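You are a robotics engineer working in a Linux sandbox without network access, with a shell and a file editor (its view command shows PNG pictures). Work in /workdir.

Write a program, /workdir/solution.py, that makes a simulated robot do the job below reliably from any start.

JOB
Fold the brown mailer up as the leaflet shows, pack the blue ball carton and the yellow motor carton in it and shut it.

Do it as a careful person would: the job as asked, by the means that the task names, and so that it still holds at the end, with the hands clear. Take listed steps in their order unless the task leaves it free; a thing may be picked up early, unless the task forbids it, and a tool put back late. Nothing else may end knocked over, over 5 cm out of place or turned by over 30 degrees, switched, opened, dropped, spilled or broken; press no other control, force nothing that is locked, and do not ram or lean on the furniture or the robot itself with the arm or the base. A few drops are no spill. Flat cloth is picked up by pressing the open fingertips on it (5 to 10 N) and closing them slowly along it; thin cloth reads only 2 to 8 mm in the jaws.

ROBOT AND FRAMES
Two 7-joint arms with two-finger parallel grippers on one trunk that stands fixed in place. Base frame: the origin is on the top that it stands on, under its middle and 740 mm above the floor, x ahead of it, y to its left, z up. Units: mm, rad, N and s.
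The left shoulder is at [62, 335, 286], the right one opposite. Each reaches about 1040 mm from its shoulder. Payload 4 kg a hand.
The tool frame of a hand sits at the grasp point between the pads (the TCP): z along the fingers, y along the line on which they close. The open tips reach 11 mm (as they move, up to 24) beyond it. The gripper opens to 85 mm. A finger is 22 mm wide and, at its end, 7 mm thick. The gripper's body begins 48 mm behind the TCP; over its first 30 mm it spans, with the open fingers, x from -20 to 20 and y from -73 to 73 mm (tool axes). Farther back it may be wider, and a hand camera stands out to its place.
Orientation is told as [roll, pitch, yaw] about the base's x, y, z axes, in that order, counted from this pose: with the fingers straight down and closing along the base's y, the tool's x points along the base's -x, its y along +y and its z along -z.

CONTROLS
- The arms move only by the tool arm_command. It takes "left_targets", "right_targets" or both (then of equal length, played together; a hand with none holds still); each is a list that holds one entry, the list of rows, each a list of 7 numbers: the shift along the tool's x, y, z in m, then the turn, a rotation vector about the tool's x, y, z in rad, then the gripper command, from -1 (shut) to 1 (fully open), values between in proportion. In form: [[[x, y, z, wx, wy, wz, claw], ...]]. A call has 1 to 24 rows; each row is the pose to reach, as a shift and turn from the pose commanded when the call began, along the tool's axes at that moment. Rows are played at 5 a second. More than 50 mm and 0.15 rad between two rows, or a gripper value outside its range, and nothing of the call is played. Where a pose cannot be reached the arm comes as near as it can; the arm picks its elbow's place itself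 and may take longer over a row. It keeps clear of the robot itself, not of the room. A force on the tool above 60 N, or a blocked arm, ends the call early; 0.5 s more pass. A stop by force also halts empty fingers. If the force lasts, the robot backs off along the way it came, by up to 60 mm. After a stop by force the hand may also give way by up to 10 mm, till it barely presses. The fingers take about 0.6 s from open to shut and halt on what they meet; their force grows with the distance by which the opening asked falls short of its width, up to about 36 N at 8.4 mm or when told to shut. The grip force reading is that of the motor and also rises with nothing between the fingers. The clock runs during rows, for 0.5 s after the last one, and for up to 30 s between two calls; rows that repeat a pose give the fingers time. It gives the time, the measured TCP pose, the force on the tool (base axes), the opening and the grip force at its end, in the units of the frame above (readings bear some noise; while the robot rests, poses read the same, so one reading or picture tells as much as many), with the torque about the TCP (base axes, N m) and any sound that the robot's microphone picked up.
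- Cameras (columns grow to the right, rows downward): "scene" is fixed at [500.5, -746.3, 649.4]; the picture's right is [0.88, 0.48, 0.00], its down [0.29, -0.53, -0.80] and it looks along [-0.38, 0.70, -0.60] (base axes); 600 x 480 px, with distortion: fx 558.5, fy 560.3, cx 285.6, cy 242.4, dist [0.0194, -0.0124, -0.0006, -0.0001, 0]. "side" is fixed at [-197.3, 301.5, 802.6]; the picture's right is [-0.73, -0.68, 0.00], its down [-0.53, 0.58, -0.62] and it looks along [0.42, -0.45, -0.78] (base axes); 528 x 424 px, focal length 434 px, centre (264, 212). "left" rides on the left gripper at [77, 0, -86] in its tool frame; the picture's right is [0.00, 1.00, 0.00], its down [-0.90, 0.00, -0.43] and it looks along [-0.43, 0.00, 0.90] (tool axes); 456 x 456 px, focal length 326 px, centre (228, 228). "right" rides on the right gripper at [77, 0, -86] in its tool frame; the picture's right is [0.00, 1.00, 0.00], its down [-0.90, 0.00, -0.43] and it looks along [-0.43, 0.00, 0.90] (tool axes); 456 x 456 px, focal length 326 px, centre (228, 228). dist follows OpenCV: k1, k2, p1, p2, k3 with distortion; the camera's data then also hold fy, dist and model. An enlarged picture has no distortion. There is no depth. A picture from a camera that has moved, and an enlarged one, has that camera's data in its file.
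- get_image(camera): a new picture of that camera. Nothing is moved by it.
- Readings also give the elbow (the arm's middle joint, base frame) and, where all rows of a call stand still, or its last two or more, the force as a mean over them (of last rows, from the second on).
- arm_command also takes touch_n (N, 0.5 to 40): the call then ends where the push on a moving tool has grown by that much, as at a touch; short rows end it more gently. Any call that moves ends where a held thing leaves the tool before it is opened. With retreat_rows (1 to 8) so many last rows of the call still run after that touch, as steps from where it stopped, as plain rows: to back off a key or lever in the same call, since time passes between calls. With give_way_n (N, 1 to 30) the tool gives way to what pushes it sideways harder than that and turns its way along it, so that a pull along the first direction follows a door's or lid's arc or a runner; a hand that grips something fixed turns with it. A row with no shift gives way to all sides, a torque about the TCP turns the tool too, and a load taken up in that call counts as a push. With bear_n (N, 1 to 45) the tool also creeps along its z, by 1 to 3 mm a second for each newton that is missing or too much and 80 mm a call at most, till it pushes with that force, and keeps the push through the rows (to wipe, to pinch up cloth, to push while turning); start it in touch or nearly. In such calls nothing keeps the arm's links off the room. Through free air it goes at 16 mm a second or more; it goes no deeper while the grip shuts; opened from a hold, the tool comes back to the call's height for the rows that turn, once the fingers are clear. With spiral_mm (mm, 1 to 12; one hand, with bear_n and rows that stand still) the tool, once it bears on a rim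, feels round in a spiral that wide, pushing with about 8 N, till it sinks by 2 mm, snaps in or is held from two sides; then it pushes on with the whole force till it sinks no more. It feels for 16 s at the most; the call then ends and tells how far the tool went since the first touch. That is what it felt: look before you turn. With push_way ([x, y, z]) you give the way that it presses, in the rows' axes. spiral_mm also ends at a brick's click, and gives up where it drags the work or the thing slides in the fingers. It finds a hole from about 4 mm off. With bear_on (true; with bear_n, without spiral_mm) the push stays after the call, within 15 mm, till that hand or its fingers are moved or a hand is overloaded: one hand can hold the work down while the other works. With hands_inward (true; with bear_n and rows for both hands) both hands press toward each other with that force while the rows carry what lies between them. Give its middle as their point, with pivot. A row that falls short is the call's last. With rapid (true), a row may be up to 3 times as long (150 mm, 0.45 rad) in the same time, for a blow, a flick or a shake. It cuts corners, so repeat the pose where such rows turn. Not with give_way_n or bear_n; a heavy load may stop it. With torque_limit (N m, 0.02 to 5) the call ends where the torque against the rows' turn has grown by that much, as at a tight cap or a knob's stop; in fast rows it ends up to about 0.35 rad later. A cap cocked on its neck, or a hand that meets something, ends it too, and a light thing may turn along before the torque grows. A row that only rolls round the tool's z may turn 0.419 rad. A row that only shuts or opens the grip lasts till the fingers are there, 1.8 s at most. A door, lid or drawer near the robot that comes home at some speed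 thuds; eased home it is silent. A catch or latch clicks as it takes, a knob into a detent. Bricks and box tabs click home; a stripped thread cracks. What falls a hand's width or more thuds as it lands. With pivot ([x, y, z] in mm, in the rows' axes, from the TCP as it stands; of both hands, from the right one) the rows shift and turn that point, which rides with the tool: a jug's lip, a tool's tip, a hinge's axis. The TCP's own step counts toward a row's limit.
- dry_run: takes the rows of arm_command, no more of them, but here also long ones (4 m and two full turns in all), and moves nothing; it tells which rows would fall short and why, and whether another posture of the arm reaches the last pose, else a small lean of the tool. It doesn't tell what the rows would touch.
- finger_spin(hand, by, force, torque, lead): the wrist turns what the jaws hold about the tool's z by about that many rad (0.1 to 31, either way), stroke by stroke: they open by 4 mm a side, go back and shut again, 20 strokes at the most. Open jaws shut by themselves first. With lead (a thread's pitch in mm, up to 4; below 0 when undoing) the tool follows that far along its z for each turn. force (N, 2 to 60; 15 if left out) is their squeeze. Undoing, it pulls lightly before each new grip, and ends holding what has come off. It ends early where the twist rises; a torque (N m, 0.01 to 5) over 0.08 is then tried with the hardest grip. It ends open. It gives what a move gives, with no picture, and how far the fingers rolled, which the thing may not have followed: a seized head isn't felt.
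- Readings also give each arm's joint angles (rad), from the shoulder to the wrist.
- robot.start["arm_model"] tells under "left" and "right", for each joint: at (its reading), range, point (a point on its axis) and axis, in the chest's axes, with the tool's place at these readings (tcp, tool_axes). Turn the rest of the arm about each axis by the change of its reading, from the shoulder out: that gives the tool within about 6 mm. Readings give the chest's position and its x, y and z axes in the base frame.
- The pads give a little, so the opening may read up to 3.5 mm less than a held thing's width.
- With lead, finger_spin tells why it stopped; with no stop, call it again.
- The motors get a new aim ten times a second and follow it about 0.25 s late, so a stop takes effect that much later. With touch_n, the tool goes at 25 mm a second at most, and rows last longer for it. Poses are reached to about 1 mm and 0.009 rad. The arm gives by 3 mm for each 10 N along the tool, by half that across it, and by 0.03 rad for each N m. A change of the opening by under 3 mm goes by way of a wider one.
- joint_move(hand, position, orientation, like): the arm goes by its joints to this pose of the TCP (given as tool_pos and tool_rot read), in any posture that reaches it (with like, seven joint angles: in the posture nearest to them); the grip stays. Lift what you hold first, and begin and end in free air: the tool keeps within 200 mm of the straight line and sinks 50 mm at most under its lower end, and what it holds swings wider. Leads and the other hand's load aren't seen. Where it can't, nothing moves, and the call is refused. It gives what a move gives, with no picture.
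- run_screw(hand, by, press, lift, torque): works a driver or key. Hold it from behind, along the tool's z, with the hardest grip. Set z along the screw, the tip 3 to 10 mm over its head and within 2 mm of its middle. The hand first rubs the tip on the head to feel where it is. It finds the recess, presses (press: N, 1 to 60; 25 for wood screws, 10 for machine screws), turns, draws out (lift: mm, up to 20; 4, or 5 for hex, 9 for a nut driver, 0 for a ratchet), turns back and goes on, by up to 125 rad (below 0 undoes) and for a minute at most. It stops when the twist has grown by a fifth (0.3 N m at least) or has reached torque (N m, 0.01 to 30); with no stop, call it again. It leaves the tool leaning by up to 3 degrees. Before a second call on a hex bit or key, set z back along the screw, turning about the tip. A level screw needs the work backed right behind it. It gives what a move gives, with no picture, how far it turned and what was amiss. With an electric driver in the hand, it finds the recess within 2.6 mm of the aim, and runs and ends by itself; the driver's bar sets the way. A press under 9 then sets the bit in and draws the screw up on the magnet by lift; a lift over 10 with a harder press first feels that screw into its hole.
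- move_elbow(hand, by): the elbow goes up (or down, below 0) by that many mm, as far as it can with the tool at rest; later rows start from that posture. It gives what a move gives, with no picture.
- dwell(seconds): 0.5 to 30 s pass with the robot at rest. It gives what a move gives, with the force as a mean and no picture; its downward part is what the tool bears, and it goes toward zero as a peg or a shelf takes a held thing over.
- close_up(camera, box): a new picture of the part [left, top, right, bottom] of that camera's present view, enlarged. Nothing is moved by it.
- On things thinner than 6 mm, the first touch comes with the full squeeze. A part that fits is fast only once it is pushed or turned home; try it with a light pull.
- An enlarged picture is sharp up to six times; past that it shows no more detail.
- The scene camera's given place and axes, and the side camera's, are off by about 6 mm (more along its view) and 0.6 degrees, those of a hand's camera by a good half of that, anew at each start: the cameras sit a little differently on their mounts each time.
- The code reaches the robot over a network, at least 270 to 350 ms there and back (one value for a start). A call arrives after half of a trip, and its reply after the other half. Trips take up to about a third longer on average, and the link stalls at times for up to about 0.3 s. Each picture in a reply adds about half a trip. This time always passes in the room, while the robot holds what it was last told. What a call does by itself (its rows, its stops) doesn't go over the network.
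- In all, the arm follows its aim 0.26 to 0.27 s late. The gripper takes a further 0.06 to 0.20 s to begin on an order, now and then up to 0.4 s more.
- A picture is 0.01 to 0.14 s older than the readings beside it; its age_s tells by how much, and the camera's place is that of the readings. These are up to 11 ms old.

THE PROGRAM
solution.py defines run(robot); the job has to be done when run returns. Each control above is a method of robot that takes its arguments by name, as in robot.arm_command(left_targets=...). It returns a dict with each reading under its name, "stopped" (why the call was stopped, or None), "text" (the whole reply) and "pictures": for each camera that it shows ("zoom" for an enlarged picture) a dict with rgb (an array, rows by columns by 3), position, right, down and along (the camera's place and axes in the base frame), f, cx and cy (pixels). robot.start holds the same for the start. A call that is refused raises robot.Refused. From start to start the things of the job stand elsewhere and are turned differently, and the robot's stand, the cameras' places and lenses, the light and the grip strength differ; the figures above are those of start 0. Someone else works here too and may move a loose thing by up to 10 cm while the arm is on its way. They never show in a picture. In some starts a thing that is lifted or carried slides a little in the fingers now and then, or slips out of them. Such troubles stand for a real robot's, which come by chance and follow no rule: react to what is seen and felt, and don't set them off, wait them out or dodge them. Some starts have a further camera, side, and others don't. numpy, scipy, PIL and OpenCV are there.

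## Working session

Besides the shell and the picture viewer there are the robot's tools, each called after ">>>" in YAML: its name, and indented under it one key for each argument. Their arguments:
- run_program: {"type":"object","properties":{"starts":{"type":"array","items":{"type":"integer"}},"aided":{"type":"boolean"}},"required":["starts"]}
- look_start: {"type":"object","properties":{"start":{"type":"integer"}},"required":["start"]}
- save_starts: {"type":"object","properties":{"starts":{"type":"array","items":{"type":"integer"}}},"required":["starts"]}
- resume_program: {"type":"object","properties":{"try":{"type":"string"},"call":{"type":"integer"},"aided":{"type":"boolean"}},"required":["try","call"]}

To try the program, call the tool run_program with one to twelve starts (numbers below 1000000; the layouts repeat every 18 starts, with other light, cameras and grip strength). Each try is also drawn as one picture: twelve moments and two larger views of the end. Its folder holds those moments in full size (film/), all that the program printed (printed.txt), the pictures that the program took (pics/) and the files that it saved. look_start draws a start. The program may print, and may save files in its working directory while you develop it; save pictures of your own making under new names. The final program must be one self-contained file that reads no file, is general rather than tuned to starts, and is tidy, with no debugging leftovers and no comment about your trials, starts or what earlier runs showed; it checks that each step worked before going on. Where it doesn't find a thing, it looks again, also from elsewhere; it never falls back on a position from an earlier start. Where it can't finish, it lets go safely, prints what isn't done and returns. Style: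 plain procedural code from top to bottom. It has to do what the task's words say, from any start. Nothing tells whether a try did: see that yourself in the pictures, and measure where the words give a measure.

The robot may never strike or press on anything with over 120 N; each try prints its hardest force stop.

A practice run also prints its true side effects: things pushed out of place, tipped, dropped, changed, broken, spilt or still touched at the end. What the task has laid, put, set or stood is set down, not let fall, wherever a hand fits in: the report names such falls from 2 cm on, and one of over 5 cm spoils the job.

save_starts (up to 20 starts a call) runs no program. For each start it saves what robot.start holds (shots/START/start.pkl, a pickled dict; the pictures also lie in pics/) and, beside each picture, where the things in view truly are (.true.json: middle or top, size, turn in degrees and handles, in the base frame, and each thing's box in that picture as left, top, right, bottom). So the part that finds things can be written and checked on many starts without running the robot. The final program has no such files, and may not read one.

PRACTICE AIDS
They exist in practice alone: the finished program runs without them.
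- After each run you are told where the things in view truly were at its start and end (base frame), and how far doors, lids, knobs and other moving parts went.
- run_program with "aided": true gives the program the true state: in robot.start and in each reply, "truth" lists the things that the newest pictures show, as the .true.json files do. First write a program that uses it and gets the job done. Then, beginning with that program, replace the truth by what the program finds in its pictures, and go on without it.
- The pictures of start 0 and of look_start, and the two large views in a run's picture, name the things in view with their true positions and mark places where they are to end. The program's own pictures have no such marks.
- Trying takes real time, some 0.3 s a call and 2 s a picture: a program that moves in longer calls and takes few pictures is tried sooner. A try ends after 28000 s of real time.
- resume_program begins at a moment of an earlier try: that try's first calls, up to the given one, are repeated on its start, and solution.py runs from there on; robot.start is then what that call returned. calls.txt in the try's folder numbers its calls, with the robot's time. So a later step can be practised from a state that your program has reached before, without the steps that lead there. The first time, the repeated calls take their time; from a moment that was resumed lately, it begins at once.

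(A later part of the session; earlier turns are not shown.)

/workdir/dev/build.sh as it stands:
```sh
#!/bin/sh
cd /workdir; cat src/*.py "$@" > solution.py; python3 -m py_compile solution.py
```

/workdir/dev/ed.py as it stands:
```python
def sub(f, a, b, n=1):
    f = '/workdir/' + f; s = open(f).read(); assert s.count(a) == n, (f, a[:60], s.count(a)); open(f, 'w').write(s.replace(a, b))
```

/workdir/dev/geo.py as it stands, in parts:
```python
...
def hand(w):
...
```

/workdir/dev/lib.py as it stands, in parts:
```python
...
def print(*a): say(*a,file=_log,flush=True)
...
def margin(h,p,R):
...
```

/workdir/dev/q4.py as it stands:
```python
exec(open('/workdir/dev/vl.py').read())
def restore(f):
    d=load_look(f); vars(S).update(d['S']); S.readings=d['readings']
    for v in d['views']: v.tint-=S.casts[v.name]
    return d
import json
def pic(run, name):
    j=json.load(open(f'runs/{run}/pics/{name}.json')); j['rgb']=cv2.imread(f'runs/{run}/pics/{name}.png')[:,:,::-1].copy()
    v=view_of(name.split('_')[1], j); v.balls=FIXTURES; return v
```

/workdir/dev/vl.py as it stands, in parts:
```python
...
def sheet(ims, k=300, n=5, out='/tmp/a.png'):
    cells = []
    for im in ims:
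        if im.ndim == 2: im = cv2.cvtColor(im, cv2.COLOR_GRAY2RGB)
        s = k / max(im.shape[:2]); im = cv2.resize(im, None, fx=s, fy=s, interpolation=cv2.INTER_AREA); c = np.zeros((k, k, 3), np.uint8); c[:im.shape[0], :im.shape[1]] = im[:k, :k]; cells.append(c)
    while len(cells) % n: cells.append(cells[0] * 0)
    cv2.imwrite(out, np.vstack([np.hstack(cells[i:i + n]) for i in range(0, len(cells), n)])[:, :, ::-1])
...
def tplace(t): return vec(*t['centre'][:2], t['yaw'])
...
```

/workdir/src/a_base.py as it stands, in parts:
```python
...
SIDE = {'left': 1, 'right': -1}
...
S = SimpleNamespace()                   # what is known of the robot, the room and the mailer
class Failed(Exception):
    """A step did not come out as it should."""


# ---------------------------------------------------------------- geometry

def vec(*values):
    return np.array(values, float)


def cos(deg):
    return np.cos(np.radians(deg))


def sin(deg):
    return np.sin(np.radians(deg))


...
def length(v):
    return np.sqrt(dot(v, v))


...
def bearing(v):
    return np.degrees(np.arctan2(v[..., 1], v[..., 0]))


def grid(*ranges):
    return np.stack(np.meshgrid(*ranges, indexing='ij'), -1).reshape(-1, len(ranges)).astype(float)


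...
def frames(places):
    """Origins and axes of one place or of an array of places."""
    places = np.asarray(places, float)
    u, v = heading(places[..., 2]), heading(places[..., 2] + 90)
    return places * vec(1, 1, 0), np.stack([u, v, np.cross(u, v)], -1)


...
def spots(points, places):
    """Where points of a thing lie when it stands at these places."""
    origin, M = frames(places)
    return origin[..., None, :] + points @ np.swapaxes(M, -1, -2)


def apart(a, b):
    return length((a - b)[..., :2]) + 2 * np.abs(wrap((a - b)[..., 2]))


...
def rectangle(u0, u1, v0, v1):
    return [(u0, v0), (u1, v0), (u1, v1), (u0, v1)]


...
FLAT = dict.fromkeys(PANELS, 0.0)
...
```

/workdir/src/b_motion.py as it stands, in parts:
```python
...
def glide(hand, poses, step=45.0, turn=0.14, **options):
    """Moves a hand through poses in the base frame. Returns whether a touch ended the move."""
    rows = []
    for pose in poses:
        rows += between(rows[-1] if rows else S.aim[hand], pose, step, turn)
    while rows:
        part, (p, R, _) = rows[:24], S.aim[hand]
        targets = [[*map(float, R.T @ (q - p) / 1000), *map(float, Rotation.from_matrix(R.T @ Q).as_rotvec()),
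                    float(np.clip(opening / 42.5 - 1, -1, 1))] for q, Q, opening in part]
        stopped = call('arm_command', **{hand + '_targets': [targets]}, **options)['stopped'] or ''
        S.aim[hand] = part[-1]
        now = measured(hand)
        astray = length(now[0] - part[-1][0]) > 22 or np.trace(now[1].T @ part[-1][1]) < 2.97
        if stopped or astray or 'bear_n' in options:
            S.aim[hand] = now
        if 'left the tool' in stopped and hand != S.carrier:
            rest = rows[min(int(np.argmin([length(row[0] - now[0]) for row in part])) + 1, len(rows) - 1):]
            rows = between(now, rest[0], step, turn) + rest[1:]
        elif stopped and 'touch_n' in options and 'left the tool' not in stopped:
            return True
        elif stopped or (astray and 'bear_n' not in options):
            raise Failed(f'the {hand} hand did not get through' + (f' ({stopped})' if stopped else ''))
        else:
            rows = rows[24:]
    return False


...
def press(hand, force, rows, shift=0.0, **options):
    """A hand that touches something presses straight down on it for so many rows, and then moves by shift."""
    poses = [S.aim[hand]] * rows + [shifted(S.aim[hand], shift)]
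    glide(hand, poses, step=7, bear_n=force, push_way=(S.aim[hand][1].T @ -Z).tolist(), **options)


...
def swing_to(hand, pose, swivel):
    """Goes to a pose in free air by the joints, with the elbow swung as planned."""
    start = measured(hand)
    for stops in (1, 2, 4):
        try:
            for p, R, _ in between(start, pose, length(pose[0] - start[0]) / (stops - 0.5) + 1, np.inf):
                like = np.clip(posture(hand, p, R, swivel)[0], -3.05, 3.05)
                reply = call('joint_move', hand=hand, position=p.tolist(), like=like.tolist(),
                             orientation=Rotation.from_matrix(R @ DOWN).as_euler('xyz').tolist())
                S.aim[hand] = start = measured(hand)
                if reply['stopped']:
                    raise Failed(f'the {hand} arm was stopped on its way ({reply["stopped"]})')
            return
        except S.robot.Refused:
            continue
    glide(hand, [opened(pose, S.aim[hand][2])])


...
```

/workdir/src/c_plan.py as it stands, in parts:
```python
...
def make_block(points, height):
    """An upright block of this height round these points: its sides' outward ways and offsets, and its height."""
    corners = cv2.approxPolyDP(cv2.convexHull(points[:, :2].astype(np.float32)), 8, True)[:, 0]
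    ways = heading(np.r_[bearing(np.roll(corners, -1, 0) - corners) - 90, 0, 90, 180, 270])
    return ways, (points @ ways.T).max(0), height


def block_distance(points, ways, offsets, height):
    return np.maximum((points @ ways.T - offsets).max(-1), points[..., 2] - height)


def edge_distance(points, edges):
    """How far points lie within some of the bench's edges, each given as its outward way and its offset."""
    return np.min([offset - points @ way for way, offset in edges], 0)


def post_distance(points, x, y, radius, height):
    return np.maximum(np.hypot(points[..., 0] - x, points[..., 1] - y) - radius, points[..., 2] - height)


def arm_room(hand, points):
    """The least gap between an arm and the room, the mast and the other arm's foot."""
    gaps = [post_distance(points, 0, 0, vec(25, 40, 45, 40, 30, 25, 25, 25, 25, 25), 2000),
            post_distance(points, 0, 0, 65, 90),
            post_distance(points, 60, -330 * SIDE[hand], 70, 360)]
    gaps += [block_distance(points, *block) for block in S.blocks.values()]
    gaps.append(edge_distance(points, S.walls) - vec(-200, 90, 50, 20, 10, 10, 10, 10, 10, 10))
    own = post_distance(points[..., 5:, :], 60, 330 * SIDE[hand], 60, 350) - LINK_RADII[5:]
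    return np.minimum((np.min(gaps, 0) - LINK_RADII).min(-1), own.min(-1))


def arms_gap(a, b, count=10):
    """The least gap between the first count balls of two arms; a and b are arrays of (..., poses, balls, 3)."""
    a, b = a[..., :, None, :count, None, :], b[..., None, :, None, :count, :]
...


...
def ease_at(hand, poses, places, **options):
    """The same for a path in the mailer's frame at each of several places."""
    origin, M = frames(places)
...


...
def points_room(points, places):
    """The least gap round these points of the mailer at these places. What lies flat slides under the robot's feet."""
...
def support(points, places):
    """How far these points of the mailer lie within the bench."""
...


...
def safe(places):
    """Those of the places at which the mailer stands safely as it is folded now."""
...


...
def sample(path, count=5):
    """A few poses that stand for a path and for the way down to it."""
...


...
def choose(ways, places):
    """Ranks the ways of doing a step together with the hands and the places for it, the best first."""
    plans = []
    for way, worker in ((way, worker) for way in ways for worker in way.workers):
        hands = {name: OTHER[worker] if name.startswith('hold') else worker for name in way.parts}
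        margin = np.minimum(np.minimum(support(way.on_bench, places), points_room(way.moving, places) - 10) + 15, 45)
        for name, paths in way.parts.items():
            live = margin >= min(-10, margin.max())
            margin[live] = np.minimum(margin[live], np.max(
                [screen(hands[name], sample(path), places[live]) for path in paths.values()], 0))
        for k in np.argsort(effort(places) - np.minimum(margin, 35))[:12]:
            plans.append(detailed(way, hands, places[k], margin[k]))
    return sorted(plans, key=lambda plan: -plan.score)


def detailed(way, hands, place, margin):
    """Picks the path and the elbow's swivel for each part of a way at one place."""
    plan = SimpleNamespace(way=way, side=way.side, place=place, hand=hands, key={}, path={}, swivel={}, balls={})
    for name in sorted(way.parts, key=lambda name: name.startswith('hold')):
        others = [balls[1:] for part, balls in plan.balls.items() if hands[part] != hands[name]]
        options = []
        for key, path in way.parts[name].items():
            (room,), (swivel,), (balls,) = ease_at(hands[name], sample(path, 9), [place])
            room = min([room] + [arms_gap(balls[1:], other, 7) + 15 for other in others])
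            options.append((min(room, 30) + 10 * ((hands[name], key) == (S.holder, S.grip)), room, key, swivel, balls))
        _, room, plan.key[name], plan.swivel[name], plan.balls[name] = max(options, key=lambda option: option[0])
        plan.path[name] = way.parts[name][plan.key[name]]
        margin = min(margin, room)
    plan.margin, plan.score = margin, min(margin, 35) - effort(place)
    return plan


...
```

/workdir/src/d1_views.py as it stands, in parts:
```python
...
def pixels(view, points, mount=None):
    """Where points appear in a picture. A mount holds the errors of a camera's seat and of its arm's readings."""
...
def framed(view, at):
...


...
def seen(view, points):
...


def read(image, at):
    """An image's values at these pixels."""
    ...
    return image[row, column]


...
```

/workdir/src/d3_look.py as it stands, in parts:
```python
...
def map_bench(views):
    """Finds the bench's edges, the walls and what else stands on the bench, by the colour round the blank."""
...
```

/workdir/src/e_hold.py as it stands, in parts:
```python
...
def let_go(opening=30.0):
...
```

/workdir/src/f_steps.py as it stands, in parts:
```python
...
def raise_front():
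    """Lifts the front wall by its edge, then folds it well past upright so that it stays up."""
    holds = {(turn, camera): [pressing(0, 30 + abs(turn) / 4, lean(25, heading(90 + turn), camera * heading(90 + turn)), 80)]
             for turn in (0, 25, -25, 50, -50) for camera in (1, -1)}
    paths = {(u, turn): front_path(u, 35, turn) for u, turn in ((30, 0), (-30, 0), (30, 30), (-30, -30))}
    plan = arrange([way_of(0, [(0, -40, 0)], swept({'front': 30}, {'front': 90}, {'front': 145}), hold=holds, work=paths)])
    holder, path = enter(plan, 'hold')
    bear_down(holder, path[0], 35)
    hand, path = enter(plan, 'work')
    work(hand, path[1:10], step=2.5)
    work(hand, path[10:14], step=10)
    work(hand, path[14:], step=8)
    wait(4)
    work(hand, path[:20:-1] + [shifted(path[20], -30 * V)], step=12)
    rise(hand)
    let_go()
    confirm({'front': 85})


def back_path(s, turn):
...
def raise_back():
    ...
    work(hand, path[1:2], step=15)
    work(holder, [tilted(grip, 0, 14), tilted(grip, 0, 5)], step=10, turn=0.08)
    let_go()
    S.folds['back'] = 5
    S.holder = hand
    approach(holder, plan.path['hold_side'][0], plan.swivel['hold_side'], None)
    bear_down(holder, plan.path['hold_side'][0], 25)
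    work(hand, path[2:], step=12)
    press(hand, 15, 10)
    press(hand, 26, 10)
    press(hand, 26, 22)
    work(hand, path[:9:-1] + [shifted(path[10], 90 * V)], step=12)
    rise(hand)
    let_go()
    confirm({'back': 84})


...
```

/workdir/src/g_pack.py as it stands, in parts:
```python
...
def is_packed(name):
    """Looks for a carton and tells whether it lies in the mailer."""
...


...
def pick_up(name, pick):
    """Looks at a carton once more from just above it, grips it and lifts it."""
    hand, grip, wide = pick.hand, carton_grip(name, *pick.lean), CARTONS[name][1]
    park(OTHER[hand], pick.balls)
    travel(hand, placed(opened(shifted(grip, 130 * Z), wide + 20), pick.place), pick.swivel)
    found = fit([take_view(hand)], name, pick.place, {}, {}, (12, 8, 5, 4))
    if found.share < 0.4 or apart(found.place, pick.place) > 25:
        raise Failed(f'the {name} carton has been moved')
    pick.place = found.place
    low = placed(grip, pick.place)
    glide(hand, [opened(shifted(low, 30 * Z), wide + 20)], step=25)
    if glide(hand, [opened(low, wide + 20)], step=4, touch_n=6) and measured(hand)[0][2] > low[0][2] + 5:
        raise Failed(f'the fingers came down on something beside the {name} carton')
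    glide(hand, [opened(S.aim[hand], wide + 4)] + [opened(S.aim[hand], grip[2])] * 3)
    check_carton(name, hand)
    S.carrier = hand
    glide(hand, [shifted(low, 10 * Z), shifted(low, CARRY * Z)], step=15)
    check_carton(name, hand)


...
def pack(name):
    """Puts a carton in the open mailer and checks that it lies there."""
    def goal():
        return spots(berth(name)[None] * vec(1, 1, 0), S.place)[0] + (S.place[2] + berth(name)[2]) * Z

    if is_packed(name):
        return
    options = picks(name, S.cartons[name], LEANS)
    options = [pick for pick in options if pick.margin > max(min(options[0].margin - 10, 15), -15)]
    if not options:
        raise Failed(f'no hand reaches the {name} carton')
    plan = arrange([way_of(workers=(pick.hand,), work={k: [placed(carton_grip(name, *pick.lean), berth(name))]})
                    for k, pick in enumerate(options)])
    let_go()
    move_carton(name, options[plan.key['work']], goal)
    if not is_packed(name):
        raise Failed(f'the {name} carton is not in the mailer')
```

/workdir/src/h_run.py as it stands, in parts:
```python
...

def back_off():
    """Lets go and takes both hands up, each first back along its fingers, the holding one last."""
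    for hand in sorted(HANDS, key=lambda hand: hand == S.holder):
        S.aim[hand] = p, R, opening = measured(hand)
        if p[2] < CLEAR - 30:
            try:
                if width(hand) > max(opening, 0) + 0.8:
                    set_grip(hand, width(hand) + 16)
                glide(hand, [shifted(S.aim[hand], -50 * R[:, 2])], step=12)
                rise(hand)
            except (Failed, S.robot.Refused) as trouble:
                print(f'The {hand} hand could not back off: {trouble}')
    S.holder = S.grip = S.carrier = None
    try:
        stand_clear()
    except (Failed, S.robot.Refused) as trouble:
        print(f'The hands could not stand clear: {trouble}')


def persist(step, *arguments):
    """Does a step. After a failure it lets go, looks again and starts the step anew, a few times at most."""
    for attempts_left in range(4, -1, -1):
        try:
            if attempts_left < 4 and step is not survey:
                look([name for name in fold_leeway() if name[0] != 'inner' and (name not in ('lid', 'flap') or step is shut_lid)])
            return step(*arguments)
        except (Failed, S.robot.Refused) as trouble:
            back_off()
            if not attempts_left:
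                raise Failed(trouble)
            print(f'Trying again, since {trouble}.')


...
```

```bash
cd /workdir; cat > /tmp/p4.py <<'E'
import sys; sys.path.insert(0,'dev')
from ed import sub
sub('src/g_pack.py', "found.share < 0.4 or", "found.share < 0.3 or")
sub('src/g_pack.py', """    if is_packed(name):
        return
    options""", """    let_go()
    if is_packed(name):
        return
    options""")
sub('src/f_steps.py', """    press(hand, 15, 10)
    press(hand, 26, 10)
    press(hand, 26, 22)
""", """    for force, rows in ((15, 10), (25, 10), (33, 10), (33, 17)):
        press(hand, force, rows)
""")
sub('src/c_plan.py', '''    """The least gap between an arm and the room, the mast and the other arm's foot."""
    gaps = [post_distance(points, 0, 0, vec(25, 40, 45, 40, 30, 25, 25, 25, 25, 25), 2000),
''', '''    """The least gap between an arm and the room, the other arm's foot and the mast, behind which it may not reach."""
    x, y = points[..., 0], points[..., 1] * SIDE[hand]
    gaps = [np.where(x < 0, y, np.hypot(x, y)) - vec(25, 40, 45, 40, 30, 25, 25, 25, 25, 25),
''')
sub('src/c_plan.py', "room = min([room] + [arms_gap(balls[1:], other, 7) + 15 for other in others])",
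 "room = min([room] + [min(arms_gap(balls[1:], other, 7) + 15, arms_gap(balls[1:], other, 5) - 15) for other in others])")
sub('src/c_plan.py', """        for name, paths in way.parts.items():
            live =""", """        for place in S.shunned:
            margin[apart(places, place) < 70] -= 45
        for name, paths in way.parts.items():
            live =""")
sub('src/a_base.py', '''    """A step did not come out as it should."""
''', '''    """A step did not come out as it should."""


class Blocked(Failed):
    """An arm could not go where it should."""
''')
sub('src/b_motion.py', "raise Failed(f'the {hand} hand did not get through'", "raise Blocked(f'the {hand} hand did not get through'")
sub('src/b_motion.py', "raise Failed(f'the {hand} arm was stopped", "raise Blocked(f'the {hand} arm was stopped")
sub('src/h_run.py', '''    """Does a step. After a failure it lets go, looks again and starts the step anew, a few times at most."""
''', '''    """Does a step. After a failure it lets go, looks again and starts anew, elsewhere if an arm was blocked."""
    S.shunned = []
''')
sub('src/h_run.py', '''            back_off()
            if not attempts_left:''', '''            if isinstance(trouble, Blocked):
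                S.shunned.append(S.place)
            back_off()
            if not attempts_left:''')
E
python3 /tmp/p4.py;  sh dev/build.sh dev/aid.py && (python3 dev/t3.py 0 1 2 4 6 3 5 7 > /tmp/t3a.txt 2>&1 &  python3 dev/t3.py 8 9 13 16 17 10 12 14 > /tmp/t3b.txt 2>&1; wait; cat /tmp/t3a.txt /tmp/t3b.txt | sed 's/raise_[fb]//g; s/fold_ea//g; s/roll_si//g; s/fold_wi//g; s/shut_li The mailer is folded, packed and shut./OK/' | grep -v '^    ' | cut -c1-330); ls shots/11 shots/11/pics
```

```text
0 survey [16] [41 @330,-410,135] [35 @330,-380,105] [41 @330,-320,60] [36 @300,-350,105] [41 @300,-350,75] [45]pack [45]pack [31] [34 @330,-350,75] [44 @240,-470,0]OK
1 survey [41] [37 @240,-50,-135] [41 @300,-20,-135] [41 @300,-20,-45] [35 @270,-80,-60] [35 @300,40,-135] [45]pack [41]pack [37] [41 @300,40,-45] [32 @270,-140,-180]OK
2 survey [35] [39 @240,70,-45] [41 @270,10,-45] [35 @270,10,-135] [39 @270,100,-120] [35 @300,310,-105] [40 @300,310,-180]pack [45 @300,310,150]pack [45 @300,310,105] [40 @330,310,105] [40 @240,460,-180]OK
4 survey [21] [38 @240,-50,-150] [41 @240,-50,165] [45 @270,-50,-45] [26 @240,-80,-60] [35 @270,-50,105] [45]pack [45]pack [45 @270,-50,120] [45 @270,-50,60] [45 @330,70,165]OK
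6 survey [37 @234,-163,37] [30 @270,-140,-165] [44 @270,-140,150] [41 @270,-140,-45] [35 @270,-80,-60] [37 @300,-80,150] [45]pack [45]pack [41 @300,-80,135] [45 @300,-80,60] [45 @330,10,165]OK
3 survey [14] [37 @330,-380,135] [35 @330,-380,105] [41 @330,-320,60] [38 @330,-350,105] [35 @330,-350,90] [45]pack [45]pack [38 @330,-350,75] [22] [45 @240,-470,0]OK
5 survey [38] [39 @240,70,-45] [41 @270,10,-45] [35 @270,10,-135] [39 @270,100,-120] [36 @270,100,30] [45]pack [45]pack [21] [45 @270,100,120] [40 @240,160,0]OK
7 survey [40] [33 @270,100,-60] [41 @270,10,-45] [35 @270,10,-135] [39 @270,100,-120] [35 @300,310,-105] [40 @300,310,-180]pack [45 @300,310,150]pack [45 @300,310,105] [39 @300,250,120] [37 @240,160,0]OK
8 survey [35] [35 @300,-410,135] [37 @300,-380,105] [36 @270,-380,60] [35 @270,-380,120] [39 @270,-380,75] [32]pack [42 @240,-260,90]pack [36 @270,-260,90] [39 @300,-260,60] [42 @240,-170,-180]OK
9 survey [4 @210,135,51] [16 @210,100,-60] [41 @270,10,-45] [35 @270,10,-135] [26 @240,-80,-60] [35 @240,-110,135] [45]pack [45]pack [41] [38 @240,-110,60] [31 @210,-170,-180]OK
13 survey [35 @212,-139,42] [34 @270,-80,-165] [45 @270,-80,150] [41 @270,-80,-45] [35 @270,-80,-60] [35 @270,-50,105] [45]pack [36]pack [45 @270,-50,120] [45 @270,-50,60] [26 @300,-20,165]OK
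16 survey [38] [40 @270,-200,-30] [36 @270,-200,-45] [35 @360,-350,-90] [44 @360,-350,-60] [22] [45 @360,-350,0]pack [45]pack [38 @330,-350,75] [22] [39 @300,-380,0]OK
17 survey [36] [36 @300,-140,-60] [32] [39 @300,-140,150] [45] [40 @330,-170,90] [45]pack [39]pack [45 @330,-170,105] [41 @330,-170,60] [39 @270,-170,165]OK
10 survey [41] [45 @270,100,-45] [41 @270,10,-45] [35 @270,10,-135] [39 @270,100,-120] [45 @270,100,30] [45]pack [45]pack [21] [45 @270,100,120] [38 @270,130,0]OK
12 survey [13] [35 @300,-410,135] [37 @300,-380,105] [36 @270,-380,60] [35 @270,-380,120] [41 @270,-380,75] [45]pack [34]pack [36 @270,-320,75] [39 @300,-260,60] [42 @240,-470,0]OK
14 survey [11] [37 @330,-380,135] [35 @330,-380,105] [41 @330,-320,60] [36 @300,-350,105] [41 @300,-350,75] [45]pack [45]pack [31] [38 @330,-350,75] [45 @240,-470,0]OK
shots/11:
pics
start.pkl

shots/11/pics:
000_left.json
000_left.png
000_left.true.json
000_right.json
000_right.png
000_right.true.json
000_scene.json
000_scene.png
000_scene.true.json
000_side.json
000_side.png
000_side.true.json
```

```bash
cd /workdir; cat > /tmp/q8.py <<'E'
exec(open('/workdir/dev/vl.py').read())
sheet([cv2.imread(f'shots/{n}/pics/000_{c}.png')[:,:,::-1] for n in (11,15) for c in ('scene','side','left') if os.path.exists(f'shots/{n}/pics/000_{c}.png')],k=520,n=3)
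E
python3 /tmp/q8.py; ls runs/034_start11/*.pkl; grep -n "room\|mounts" runs/034_start11/log.txt | cut -c1-300
```

```text
runs/034_start11/look001.pkl
```

View /tmp/a.png

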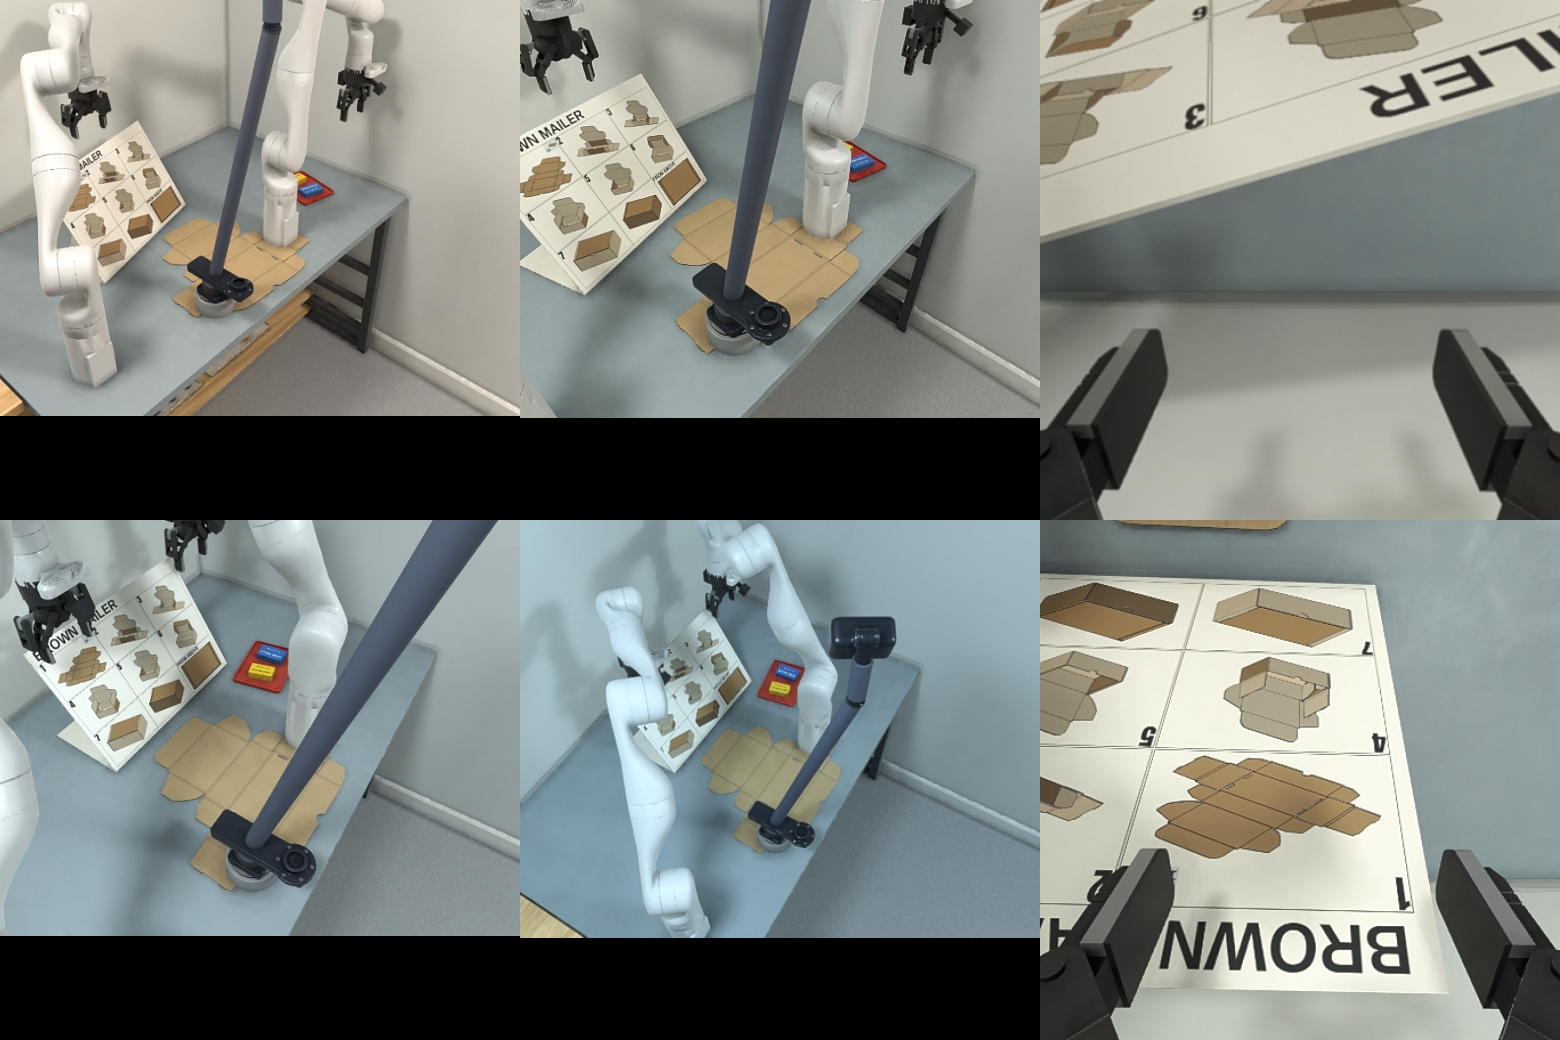

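```bash
cd /workdir; echo "JOB = JOB[:1]" > dev/only_survey.py; sh dev/build.sh dev/aid.py dev/only_survey.py
```

```text
(no output)
```

>>> run_program:
  starts: [11,15]
  aided: true

```text
start 11: the program ran to its end; ended at 88 s after 36 calls; force stops 0; side effects: none; picture: runs/038_start11/film.png
truly, at the start (base frame, mm): brown mailer middle [38.0, -157.0, 2.0], turned -93.0 degrees; blue ball carton middle [133.0, -586.0, 13.0], turned -108.0 degrees; brown mailer inside top [42.0, -157.0, 3.0], turned -93.0 degrees; yellow motor carton middle [207.0, -604.0, 14.0], turned -98.0 degrees; mailer leaflet middle [422.0, -35.0, 133.0], turned -74.0 degrees; order tray middle [170.0, -595.0, 5.0], turned -103.0 degrees; brown mailer tuck flap middle [285.0, -170.0, 2.0], turned to -0.0 degrees (shut 90.0, open 0.0); brown mailer right inner wall middle [28.0, -348.0, 2.0], turned to -0.0 degrees (shut 90.0, open 0.0); brown mailer left lid wing middle [211.0, -62.0, 2.0], turned to 0.0 degrees (shut 90.0, open 0.0)
truly, at the end (base frame, mm): brown mailer middle [38.0, -157.0, 2.0], turned -93.0 degrees; blue ball carton middle [133.0, -586.0, 13.0], turned -108.0 degrees; brown mailer inside top [42.0, -157.0, 3.0], turned -93.0 degrees; yellow motor carton middle [207.0, -604.0, 14.0], turned -98.0 degrees; mailer leaflet middle [422.0, -35.0, 133.0], turned -74.0 degrees; brown mailer tuck flap middle [285.0, -170.0, 2.0], turned to -0.0 degrees (shut 90.0, open 0.0); brown mailer left lid wing middle [211.0, -62.0, 2.0], turned to 0.0 degrees (shut 90.0, open 0.0)
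truly, parts that move: brown mailer tuck flap turns from 90 (shut) to 0 (open) degrees: -0 at the start, -0 to -0 on the way, -0 at the end; brown mailer right inner wall turns from 90 (shut) to 0 (open) degrees: -0 at the start, -0 to -0 on the way, -0 at the end; brown mailer left lid wing turns from 90 (shut) to 0 (open) degrees: 0 at the start, 0 to 0 on the way, 0 at the end; brown mailer back wall turns from 90 (shut) to 0 (open) degrees: -0 at the start, -0 to -0 on the way, -0 at the end; brown mailer lid turns from 90 (shut) to 0 (open) degrees: -0 at the start, -0 to -0 on the way, -0 at the end; brown mailer left back ear turns from 90 (shut) to 0 (open) degrees: 0 at the start, 0 to 0 on the way, 0 at the end; brown mailer left outer wall turns from 90 (shut) to 0 (open) degrees: 0 at the start, 0 to 0 on the way, 0 at the end; brown mailer right back ear turns from 90 (shut) to 0 (open) degrees: 0 at the start, 0 to 0 on the way, 0 at the end
#35 t73 survey; The mailer is folded, packed and shut.

start 15: the program ran to its end; ended at 96 s after 38 calls; force stops 0; side effects: none; picture: runs/038_start15/film.png
truly, at the start (base frame, mm): brown mailer middle [48.0, -158.0, 2.0], turned -92.0 degrees; blue ball carton middle [262.0, -527.0, 13.0], turned 5.0 degrees; brown mailer inside top [52.0, -158.0, 3.0], turned -92.0 degrees; yellow motor carton middle [249.0, -452.0, 14.0], turned 14.0 degrees; mailer leaflet middle [454.0, -235.0, 133.0], turned -92.0 degrees; order tray middle [256.0, -490.0, 5.0], turned 10.0 degrees; brown mailer tuck flap middle [294.0, -167.0, 2.0], turned to -0.0 degrees (shut 90.0, open 0.0); brown mailer left lid wing middle [219.0, -60.0, 2.0], turned to 0.0 degrees (shut 90.0, open 0.0); brown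 mailer lid middle [215.0, -164.0, 2.0], turned to -0.0 degrees (shut 90.0, open 0.0); brown mailer right lid wing middle [212.0, -268.0, 2.0], turned to 0.0 degrees (shut 90.0, open 0.0); brown mailer left back ear middle [135.0, -47.0, 2.0], turned to 0.0 degrees (shut 90.0, open 0.0); brown mailer back wall middle [132.0, -161.0, 2.0], turned to -0.0 degrees (shut 90.0, open 0.0)
truly, at the end (base frame, mm): brown mailer middle [48.0, -158.0, 2.0], turned -92.0 degrees; blue ball carton middle [262.0, -527.0, 13.0], turned 5.0 degrees; brown mailer inside top [52.0, -158.0, 3.0], turned -92.0 degrees; yellow motor carton middle [249.0, -452.0, 14.0], turned 14.0 degrees; order tray middle [256.0, -490.0, 5.0], turned 10.0 degrees; mailer leaflet middle [454.0, -235.0, 133.0], turned -92.0 degrees; brown mailer left lid wing middle [219.0, -60.0, 2.0], turned to 0.0 degrees (shut 90.0, open 0.0)
truly, parts that move: brown mailer tuck flap turns from 90 (shut) to 0 (open) degrees: -0 at the start, -0 to -0 on the way, -0 at the end; brown mailer left lid wing turns from 90 (shut) to 0 (open) degrees: 0 at the start, 0 to 0 on the way, 0 at the end; brown mailer lid turns from 90 (shut) to 0 (open) degrees: -0 at the start, -0 to -0 on the way, -0 at the end; brown mailer right lid wing turns from 90 (shut) to 0 (open) degrees: 0 at the start, 0 to 0 on the way, 0 at the end; brown mailer left back ear turns from 90 (shut) to 0 (open) degrees: 0 at the start, 0 to 0 on the way, 0 at the end; brown mailer back wall turns from 90 (shut) to 0 (open) degrees: -0 at the start, -0 to -0 on the way, -0 at the end; brown mailer left outer wall turns from 90 (shut) to 0 (open) degrees: 0 at the start, 0 to 0 on the way, 0 at the end; brown mailer left wall top turns from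 90 (shut) to 0 (open) degrees: -0 at the start, -0 to -0 on the way, -0 at the end
#36 t74 survey; The mailer is folded, packed and shut.
```

```bash
cd /workdir; cat >> dev/q4.py <<'E'
def topmap(d, k=2.2):
    """Top view: x up, y left."""
    xs=np.arange(800,-400,-k); ys=np.arange(900,-1000,-k); cells=grid(xs,ys,[0]); acc=[]
    for v in d['views']:
        at=pixels(v,cells); ok=framed(v,at)&(((cells-v.eye)@v.R[:,2])>50)
        c=read(v.rgb,at).astype(float); c[~ok]=np.nan; acc.append(c.astype(np.float32))
    import warnings; warnings.simplefilter('ignore')
    im=np.nan_to_num(np.nanmedian(acc,0)).reshape(len(xs),len(ys),3).astype(np.uint8).copy()
    px=lambda p: (int((900-p[1])/k),int((800-p[0])/k))
    for b in S.blocks.values():
        m=(block_distance(cells,*b)<0).reshape(im.shape[:2]).astype(np.uint8); cv2.drawContours(im,cv2.findContours(m,0,1)[0],-1,(255,0,0),1)
    m=(edge_distance(cells,S.edges)>0).reshape(im.shape[:2]).astype(np.uint8); cv2.drawContours(im,cv2.findContours(m,0,1)[0],-1,(0,255,0),1)
    t=d['truth'].get('mailer leaflet')
    if t: cv2.polylines(im,[np.array([px(p) for p in spots(np.array([(u,v,0.) for u,v in rectangle(-210,210,-96,96)]),tplace(t))])],True,(255,255,0),1)
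    for p,r in (((0,0),65),((60,330),55),((60,-330),55)): cv2.circle(im,px(p),int(r/k),(0,0,255),1)
    return im,px
E
cat > /tmp/q9.py <<'E'
exec(open('/workdir/dev/q4.py').read())
ims=[]
for n in (11,15):
    d=restore(f'runs/038_start{n}/look001.pkl'); map_bench(d['views']); print([(round(float(bearing(w))), round(float(o))) for w, o in S.edges], len(S.walls), d['truth'].get('mailer leaflet'))
    ims.append(topmap(d)[0])
cv2.imwrite('/tmp/a.png',np.vstack(ims)[:,:,::-1])
E
python3 /tmp/q9.py
```

```text
[(180, 125), (-90, 784), (0, 688), (90, 477)] 2 {'name': 'mailer leaflet', 'centre': [422.0, -35.0, 133.0], 'size': [420.0, 193.0, 265.0], 'yaw': -74.0, 'tilt': 0, 'foot_top_z': [0.0, 265.0]}
[(180, 116), (-90, 783), (0, 682), (90, 476)] 2 {'name': 'mailer leaflet', 'centre': [454.0, -235.0, 133.0], 'size': [420.0, 193.0, 265.0], 'yaw': -92.0, 'tilt': 0, 'foot_top_z': [0.0, 265.0]}
```

View /tmp/a.png

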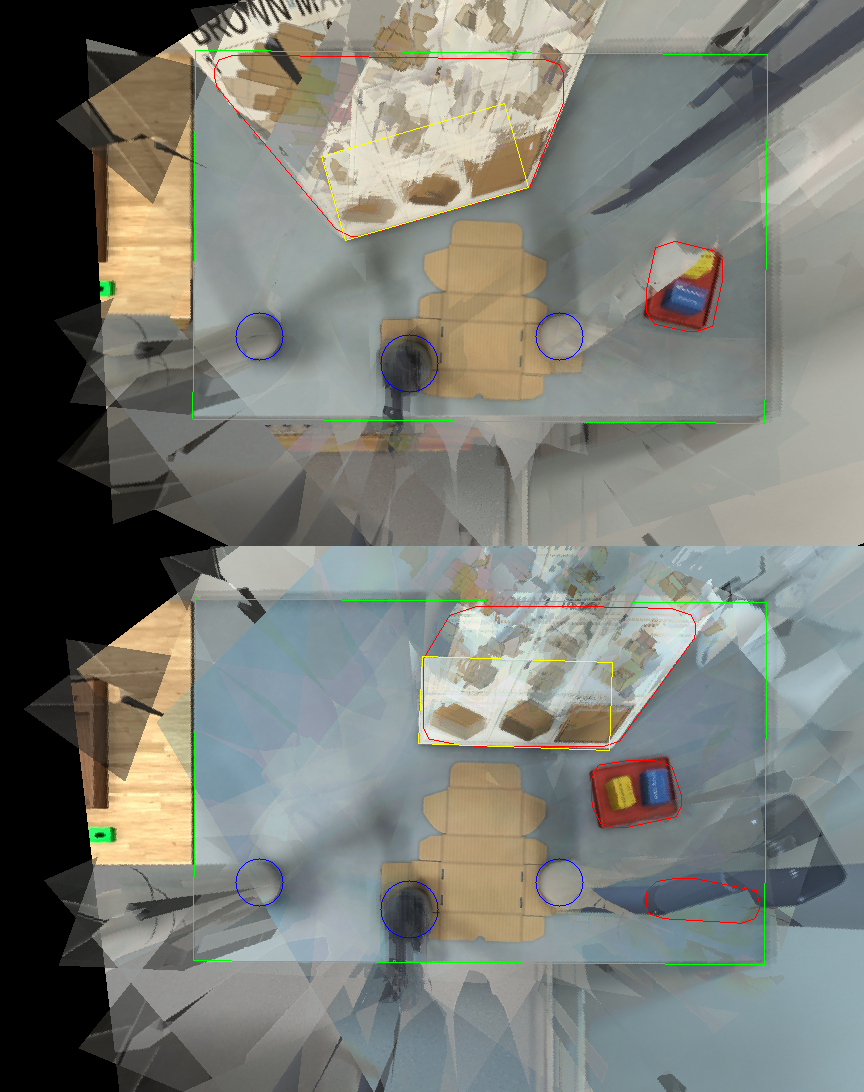

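```bash
cd /workdir; cat > dev/q11.py <<'E'
exec(open('/workdir/dev/q4.py').read())
def easel(place):
    ways,offs,h=make_block(spots(np.array([(u,v,0.) for u,v in rectangle(-210,210,-96,96)]),place),270)
    o,M=frames(place); n=-cos(26)*M[:,1]+sin(26)*Z
    return np.vstack([ways,n]),np.r_[offs,(o-96*M[:,1])@n],h
def setup(n):
    d=restore(f'runs/038_start{n}/look001.pkl'); map_bench(d['views']); S.shunned=[]; S.folds=dict(FLAT)
    S.blocks={k:b for k,b in S.blocks.items() if b[2]<100}; S.blocks['l']=easel(tplace(d['truth']['mailer leaflet'])); return d
class Got(Exception): pass
def ways_of(step):
    global arrange
    keep=arrange
    def grab(ways): raise Got(ways)
    arrange=grab
    try: step()
    except Got as g: return g.args[0]
    finally: arrange=keep
def explain(p):
    w=p.way; pl=p.place[None]
    return f"{p.place} s{p.side} m{p.margin:.0f} sup{support(w.on_bench,pl)[0]+15:.0f} mov{points_room(w.moving,pl)[0]+5:.0f} "+' '.join(f"{k}:{p.hand[k][0]}{p.key[k]}={ease_at(p.hand[k],sample(p.path[k],9),pl)[0][0]:.0f}" for k in p.path)
E
cat > /tmp/q10.py <<'E'
exec(open('/workdir/dev/q11.py').read())
effort=lambda places: 0*places[...,0]
for n in (11,15):
    setup(n); S.folds['front']=82; ways=ways_of(raise_back); t=time.time()
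    pl=safe(grid(range(-150,661,20),range(-760,561,20),range(-180,180,10))); plans=choose(ways,pl); print(n,len(pl),time.time()-t)
    seen_=[]
    for p in plans:
        if all(apart(p.place,q)>60 for q in seen_): seen_.append(p.place); print('  ',explain(p))
E
python3 /tmp/q10.py
```

```text
11 10345 4.532206058502197
   [310. 400.  40.] s1 m31 sup49 mov47 work:l25=31 hold:r(-48, -24, 1)=38 hold_side:r(30, 90)=31
   [430. 380.  20.] s1 m25 sup58 mov28 work:l0=41 hold:r(-48, -24, 1)=25 hold_side:r(30, 90)=27
   [350. 380.  30.] s1 m23 sup63 mov62 work:l0=33 hold:r(-48, -24, 1)=33 hold_side:r(30, 90)=23
   [270. 440. 170.] s-1 m5 sup15 mov5 work:r25=12 hold:l(-48, -24, 1)=41 hold_side:l(30, 0)=34
   [ 230. -460.  -10.] s-1 m0 sup306 mov0 work:l0=27 hold:r(48, 24, 1)=3 hold_side:r(0, 0)=18
   [-70. 160.  20.] s-1 m-5 sup50 mov-5 work:l25=11 hold:r(48, 24, 1)=29 hold_side:r(30, 0)=37
   [ -70. -160.  160.] s1 m-5 sup54 mov-5 work:r25=11 hold:l(-48, -24, -1)=29 hold_side:l(30, 0)=37
   [ 90. 300. -60.] s-1 m-7 sup164 mov-7 work:l0=-7 hold:r(48, 24, 1)=12 hold_side:r(0, 90)=32
   [310. 340. -20.] s-1 m-9 sup99 mov-9 work:l25=22 hold:r(-30, 0, 1)=-7 hold_side:r(30, 90)=-5
   [ -10.  420. -120.] s-1 m-63 sup45 mov-10 work:r25=-63 hold:l(-48, -24, -1)=25 hold_side:l(0, 0)=38
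   [150. 400. 150.] s-1 m-63 sup8 mov-10 work:r25=-63 hold:l(-48, -24, -1)=25 hold_side:l(0, 0)=45
   [  30.  300. -100.] s1 m-73 sup42 mov-8 work:r0=-73 hold:l(48, 24, 1)=-43 hold_side:l(0, 0)=43
   [490. 420. 120.] s1 m-81 sup96 mov33 work:r0=-22 hold:l(48, 24, 1)=31 hold_side:l(0, 0)=-48
   [ -30.  400. -150.] s1 m-91 sup8 mov-10 work:r0=-91 hold:l(48, 24, 1)=21 hold_side:l(0, 0)=45
   [ 130. -240.  120.] s-1 m-116 sup205 mov-10 work:r0=-116 hold:l(30, 0, -1)=41 hold_side:l(30, -90)=-31
   [ 250.  400. -110.] s-1 m-125 sup108 mov14 work:l0=-125 hold:r(48, 24, -1)=-47 hold_side:r(0, 90)=39
   [350. 300.  10.] s-1 m-160 sup136 mov-10 work:l0=45 hold:r(-48, -24, 1)=-14 hold_side:r(30, 0)=-160
   [290. 360.  10.] s-1 m-161 sup77 mov-4 work:l0=31 hold:r(-30, 0, 1)=-10 hold_side:r(30, 0)=-161
   [130. 240.  60.] s-1 m-165 sup126 mov-10 work:l25=-100 hold:r(-30, 0, 1)=41 hold_side:r(30, 0)=-165
   [310. 420. 140.] s1 m-166 sup111 mov-10 work:r0=-166 hold:l(48, 24, 1)=40 hold_side:l(30, 0)=-0
   [-10. 240. -60.] s-1 m-210 sup175 mov-10 work:l0=-116 hold:r(48, 24, 1)=-210 hold_side:r(0, 90)=-8
   [ -30. -260. -150.] s1 m-230 sup140 mov-10 work:r25=-100 hold:l(-48, -24, -1)=-230 hold_side:l(0, 0)=45
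   [-30. 260. -30.] s-1 m-230 sup135 mov-10 work:l25=-100 hold:r(48, 24, 1)=-230 hold_side:r(0, 0)=45
   [ 90. 300. 100.] s-1 m-342 sup42 mov-8 work:r25=-342 hold:l(-48, -24, 1)=-43 hold_side:l(0, 0)=43
   [130. 420. 120.] s1 m-396 sup98 mov-10 work:r0=-396 hold:l(48, 24, 1)=25 hold_side:l(0, 90)=15
   [ -10. -240. -120.] s-1 m-548 sup50 mov-10 work:r25=-100 hold:l(-48, -24, -1)=-249 hold_side:l(30, 0)=-548
   [ -30. -520.   60.] s1 m-910 sup49 mov-10 work:r0=-12 hold:l(48, 24, 1)=-178 hold_side:l(0, 0)=-910
15 15163 5.883597373962402
   [350. 280.  30.] s1 m38 sup162 mov42 work:l25=45 hold:r(-48, -24, 1)=41 hold_side:r(30, -90)=38
   [430. 380.  40.] s1 m45 sup67 mov45 work:l0=45 hold:r(-48, -24, 1)=45 hold_side:r(30, 90)=45
   [370. 340.  40.] s1 m45 sup107 mov60 work:l25=45 hold:r(-48, -24, 1)=45 hold_side:r(30, 90)=45
   [430. 340. 150.] s-1 m30 sup65 mov30 work:r25=32 hold:l(30, 0, 1)=45 hold_side:l(30, 0)=45
   [330. 400. 160.] s-1 m29 sup29 mov46 work:r25=32 hold:l(-48, -24, 1)=41 hold_side:l(30, 90)=33
   [390. 380. 160.] s-1 m20 sup48 mov62 work:r25=21 hold:l(-48, -24, 1)=35 hold_side:l(30, 90)=20
   [ 270.  280. -160.] s1 m15 sup147 mov17 work:r25=15 hold:l(-48, -24, -1)=45 hold_side:l(30, 0)=45
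   [190. 100. -60.] s-1 m15 sup362 mov17 work:l25=29 hold:r(-30, 0, -1)=15 hold_side:r(0, 0)=37
   [330. 260. -20.] s-1 m13 sup178 mov13 work:l25=45 hold:r(30, 0, 1)=34 hold_side:r(30, 0)=13
   [250. 260. -20.] s-1 m8 sup178 mov8 work:l0=26 hold:r(30, 0, 1)=45 hold_side:r(30, 0)=21
   [190. 180. -50.] s-1 m7 sup275 mov7 work:l0=24 hold:r(48, 24, 1)=32 hold_side:r(30, 0)=33
   [ 250.  360. -170.] s1 m6 sup92 mov6 work:r0=26 hold:l(-48, -24, -1)=45 hold_side:l(30, 0)=37
   [290. 280. -40.] s-1 m6 sup167 mov6 work:l25=10 hold:r(30, 0, 1)=45 hold_side:r(0, 0)=23
   [310. 220. -30.] s-1 m6 sup222 mov6 work:l25=45 hold:r(30, 0, 1)=45 hold_side:r(0, 0)=12
   [ 310.  260. -170.] s1 m5 sup192 mov9 work:r0=5 hold:l(-30, 0, -1)=29 hold_side:l(30, 0)=14
   [290. 160. -20.] s-1 m5 sup271 mov8 work:l0=45 hold:r(-48, -24, 1)=33 hold_side:r(0, 0)=5
   [ 310.  380. -170.] s1 m4 sup72 mov9 work:r0=5 hold:l(-30, 0, 1)=31 hold_side:l(30, 0)=4
   [ 270.  440. -180.] s1 m4 sup38 mov6 work:r0=12 hold:l(-48, -24, 1)=36 hold_side:l(0, 0)=4
   [ 290.  420. -160.] s1 m1 sup7 mov5 work:r25=1 hold:l(-48, -24, -1)=45 hold_side:l(30, 0)=9
```

```bash
cd /workdir; cat > /tmp/q10.py <<'E'
exec(open('/workdir/dev/q11.py').read())
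effort=lambda places: 0*places[...,0]
def show(tag,step,k=5):
    ways=ways_of(step); pl=safe(grid(range(-150,661,20),range(-760,561,20),range(-180,180,10))); out=[]
    for part in (pl[(pl[:,1]>150)],pl[(pl[:,1]<=150)&(pl[:,1]>-330)],pl[pl[:,1]<=-330]):
      for w in ways:
        p=choose([w],part)[0]; out.append(f'{p.place.astype(int).tolist()}s{p.side}:{p.margin:.0f}')
    print(tag,' '.join(out))
for n in (11,15):
    setup(n); S.folds.update(front=82,back=88); S.locked=[]; print(n)
    show('ears',fold_ears)
    for s in (1,-1): S.folds.update({('front ear',s):85,('back ear',s):85})
    show('side',roll_side)
    for s in (1,-1): S.folds.update({('outer',s):90,('top',s):88,('inner',s):92})
    S.locked=[1,-1]
    show('wing',fold_wing)
    for s in (1,-1): S.folds.update({('wing',s):98})
    show('lid',shut_lid)
E
python3 /tmp/q10.py
```

```text
11
ears [230, 420, 90]s1:43 [270, 400, -80]s-1:39 [-50, -160, 10]s1:36 [-30, -180, -170]s-1:38 [270, -340, -70]s1:16 [270, -340, 140]s-1:7
side [290, 340, 50]s1:40 [270, 360, -110]s-1:8 [-50, -160, -180]s1:3 [290, -320, 120]s-1:36 [270, -340, -70]s1:1 [310, -340, 120]s-1:35
wing [310, 320, 110]s1:40 [210, 280, -140]s-1:35 [10, -180, 10]s1:36 [230, -120, 120]s-1:41 [230, -340, -60]s1:31 [270, -340, 70]s-1:38
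lid [270, 280, 150]s0:18 [210, -180, -180]s0:36 [270, -420, 10]s0:41
15
ears [390, 320, 80]s1:45 [490, 300, -80]s-1:41 [310, 120, 70]s1:39 [-30, -180, -170]s-1:38 [-70, -360, 120]s1:-98 [30, -360, -150]s-1:-45
side [310, 340, 70]s1:45 [390, 360, -60]s-1:35 [250, 140, 30]s1:19 [230, 80, -120]s-1:19 [-70, -420, 150]s1:-95 [90, -520, -90]s-1:-96
wing [430, 260, 110]s1:37 [390, 220, -100]s-1:39 [290, 100, 70]s1:45 [270, -260, 90]s-1:36 [70, -560, 80]s1:-107 [50, -580, -120]s-1:-69
lid [330, 380, -170]s0:36 [330, 140, -50]s0:35 [50, -540, -60]s0:6
```

```bash
cd /workdir; cat > /tmp/q12.py <<'E'
exec(open('/workdir/dev/q11.py').read())
for n in (11,15):
    d=setup(n); res=[]
    for z in range(-120,61,15):
        cells=grid(range(120,620,4),range(500,640,4),[z]); acc=[]
        for v in d['views']:
            ok=seen(v,cells); g=cv2.cvtColor(v.rgb,cv2.COLOR_RGB2GRAY).astype(np.float32); g=cv2.GaussianBlur(g,(0,0),1)-cv2.GaussianBlur(g,(0,0),5)
            c=read(g,pixels(v,cells)); c[~ok]=np.nan
            if ok.mean()>0.15: acc.append((v.name,c))
        cs=[]
        for i in range(len(acc)):
            for j in range(i):
                m=~np.isnan(acc[i][1]+acc[j][1])
                if acc[i][0]!=acc[j][0] and m.sum()>300: cs.append(np.corrcoef(acc[i][1][m].clip(-8,8),acc[j][1][m].clip(-8,8))[0,1])
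        res.append((z,round(float(np.mean(cs)),2) if cs else None))
    print(n,res)
    ims=[v.rgb for v in d['views'] if seen(v,grid(range(120,620,40),range(480,640,40),[0])).mean()>0.3]
    if n==11: keep=ims
v=[v for v in d['views'] if v.name=='side'][0]
for z in range(500,1000,100): print(z,pixels(v,vec(0,0,z)[None]), length(v.eye-vec(0,0,z)))
sheet((keep+ims)[:5]+[v.rgb],k=500,n=3)
E
python3 /tmp/q12.py
```

```text
11 [(-120, 0.01), (-105, -0.54), (-90, -0.18), (-75, -0.12), (-60, -0.02), (-45, 0.13), (-30, 0.37), (-15, 0.66), (0, 0.92), (15, 0.62), (30, 0.04), (45, None), (60, None)]
15 [(-120, -0.15), (-105, -0.41), (-90, -0.27), (-75, -0.18), (-60, -0.02), (-45, 0.18), (-30, 0.45), (-15, 0.67), (0, 0.89), (15, 0.79), (30, 0.49), (45, 0.22), (60, None)]
500 [[257.7 218.7]] 1193.1933162736036
600 [[257.3 189.2]] 1112.0118209803347
700 [[257. 155.]] 1034.1326268907678
800 [[256.5 114.9]] 960.3594587444849
900 [[255.9  67.1]] 891.7119994706811
```

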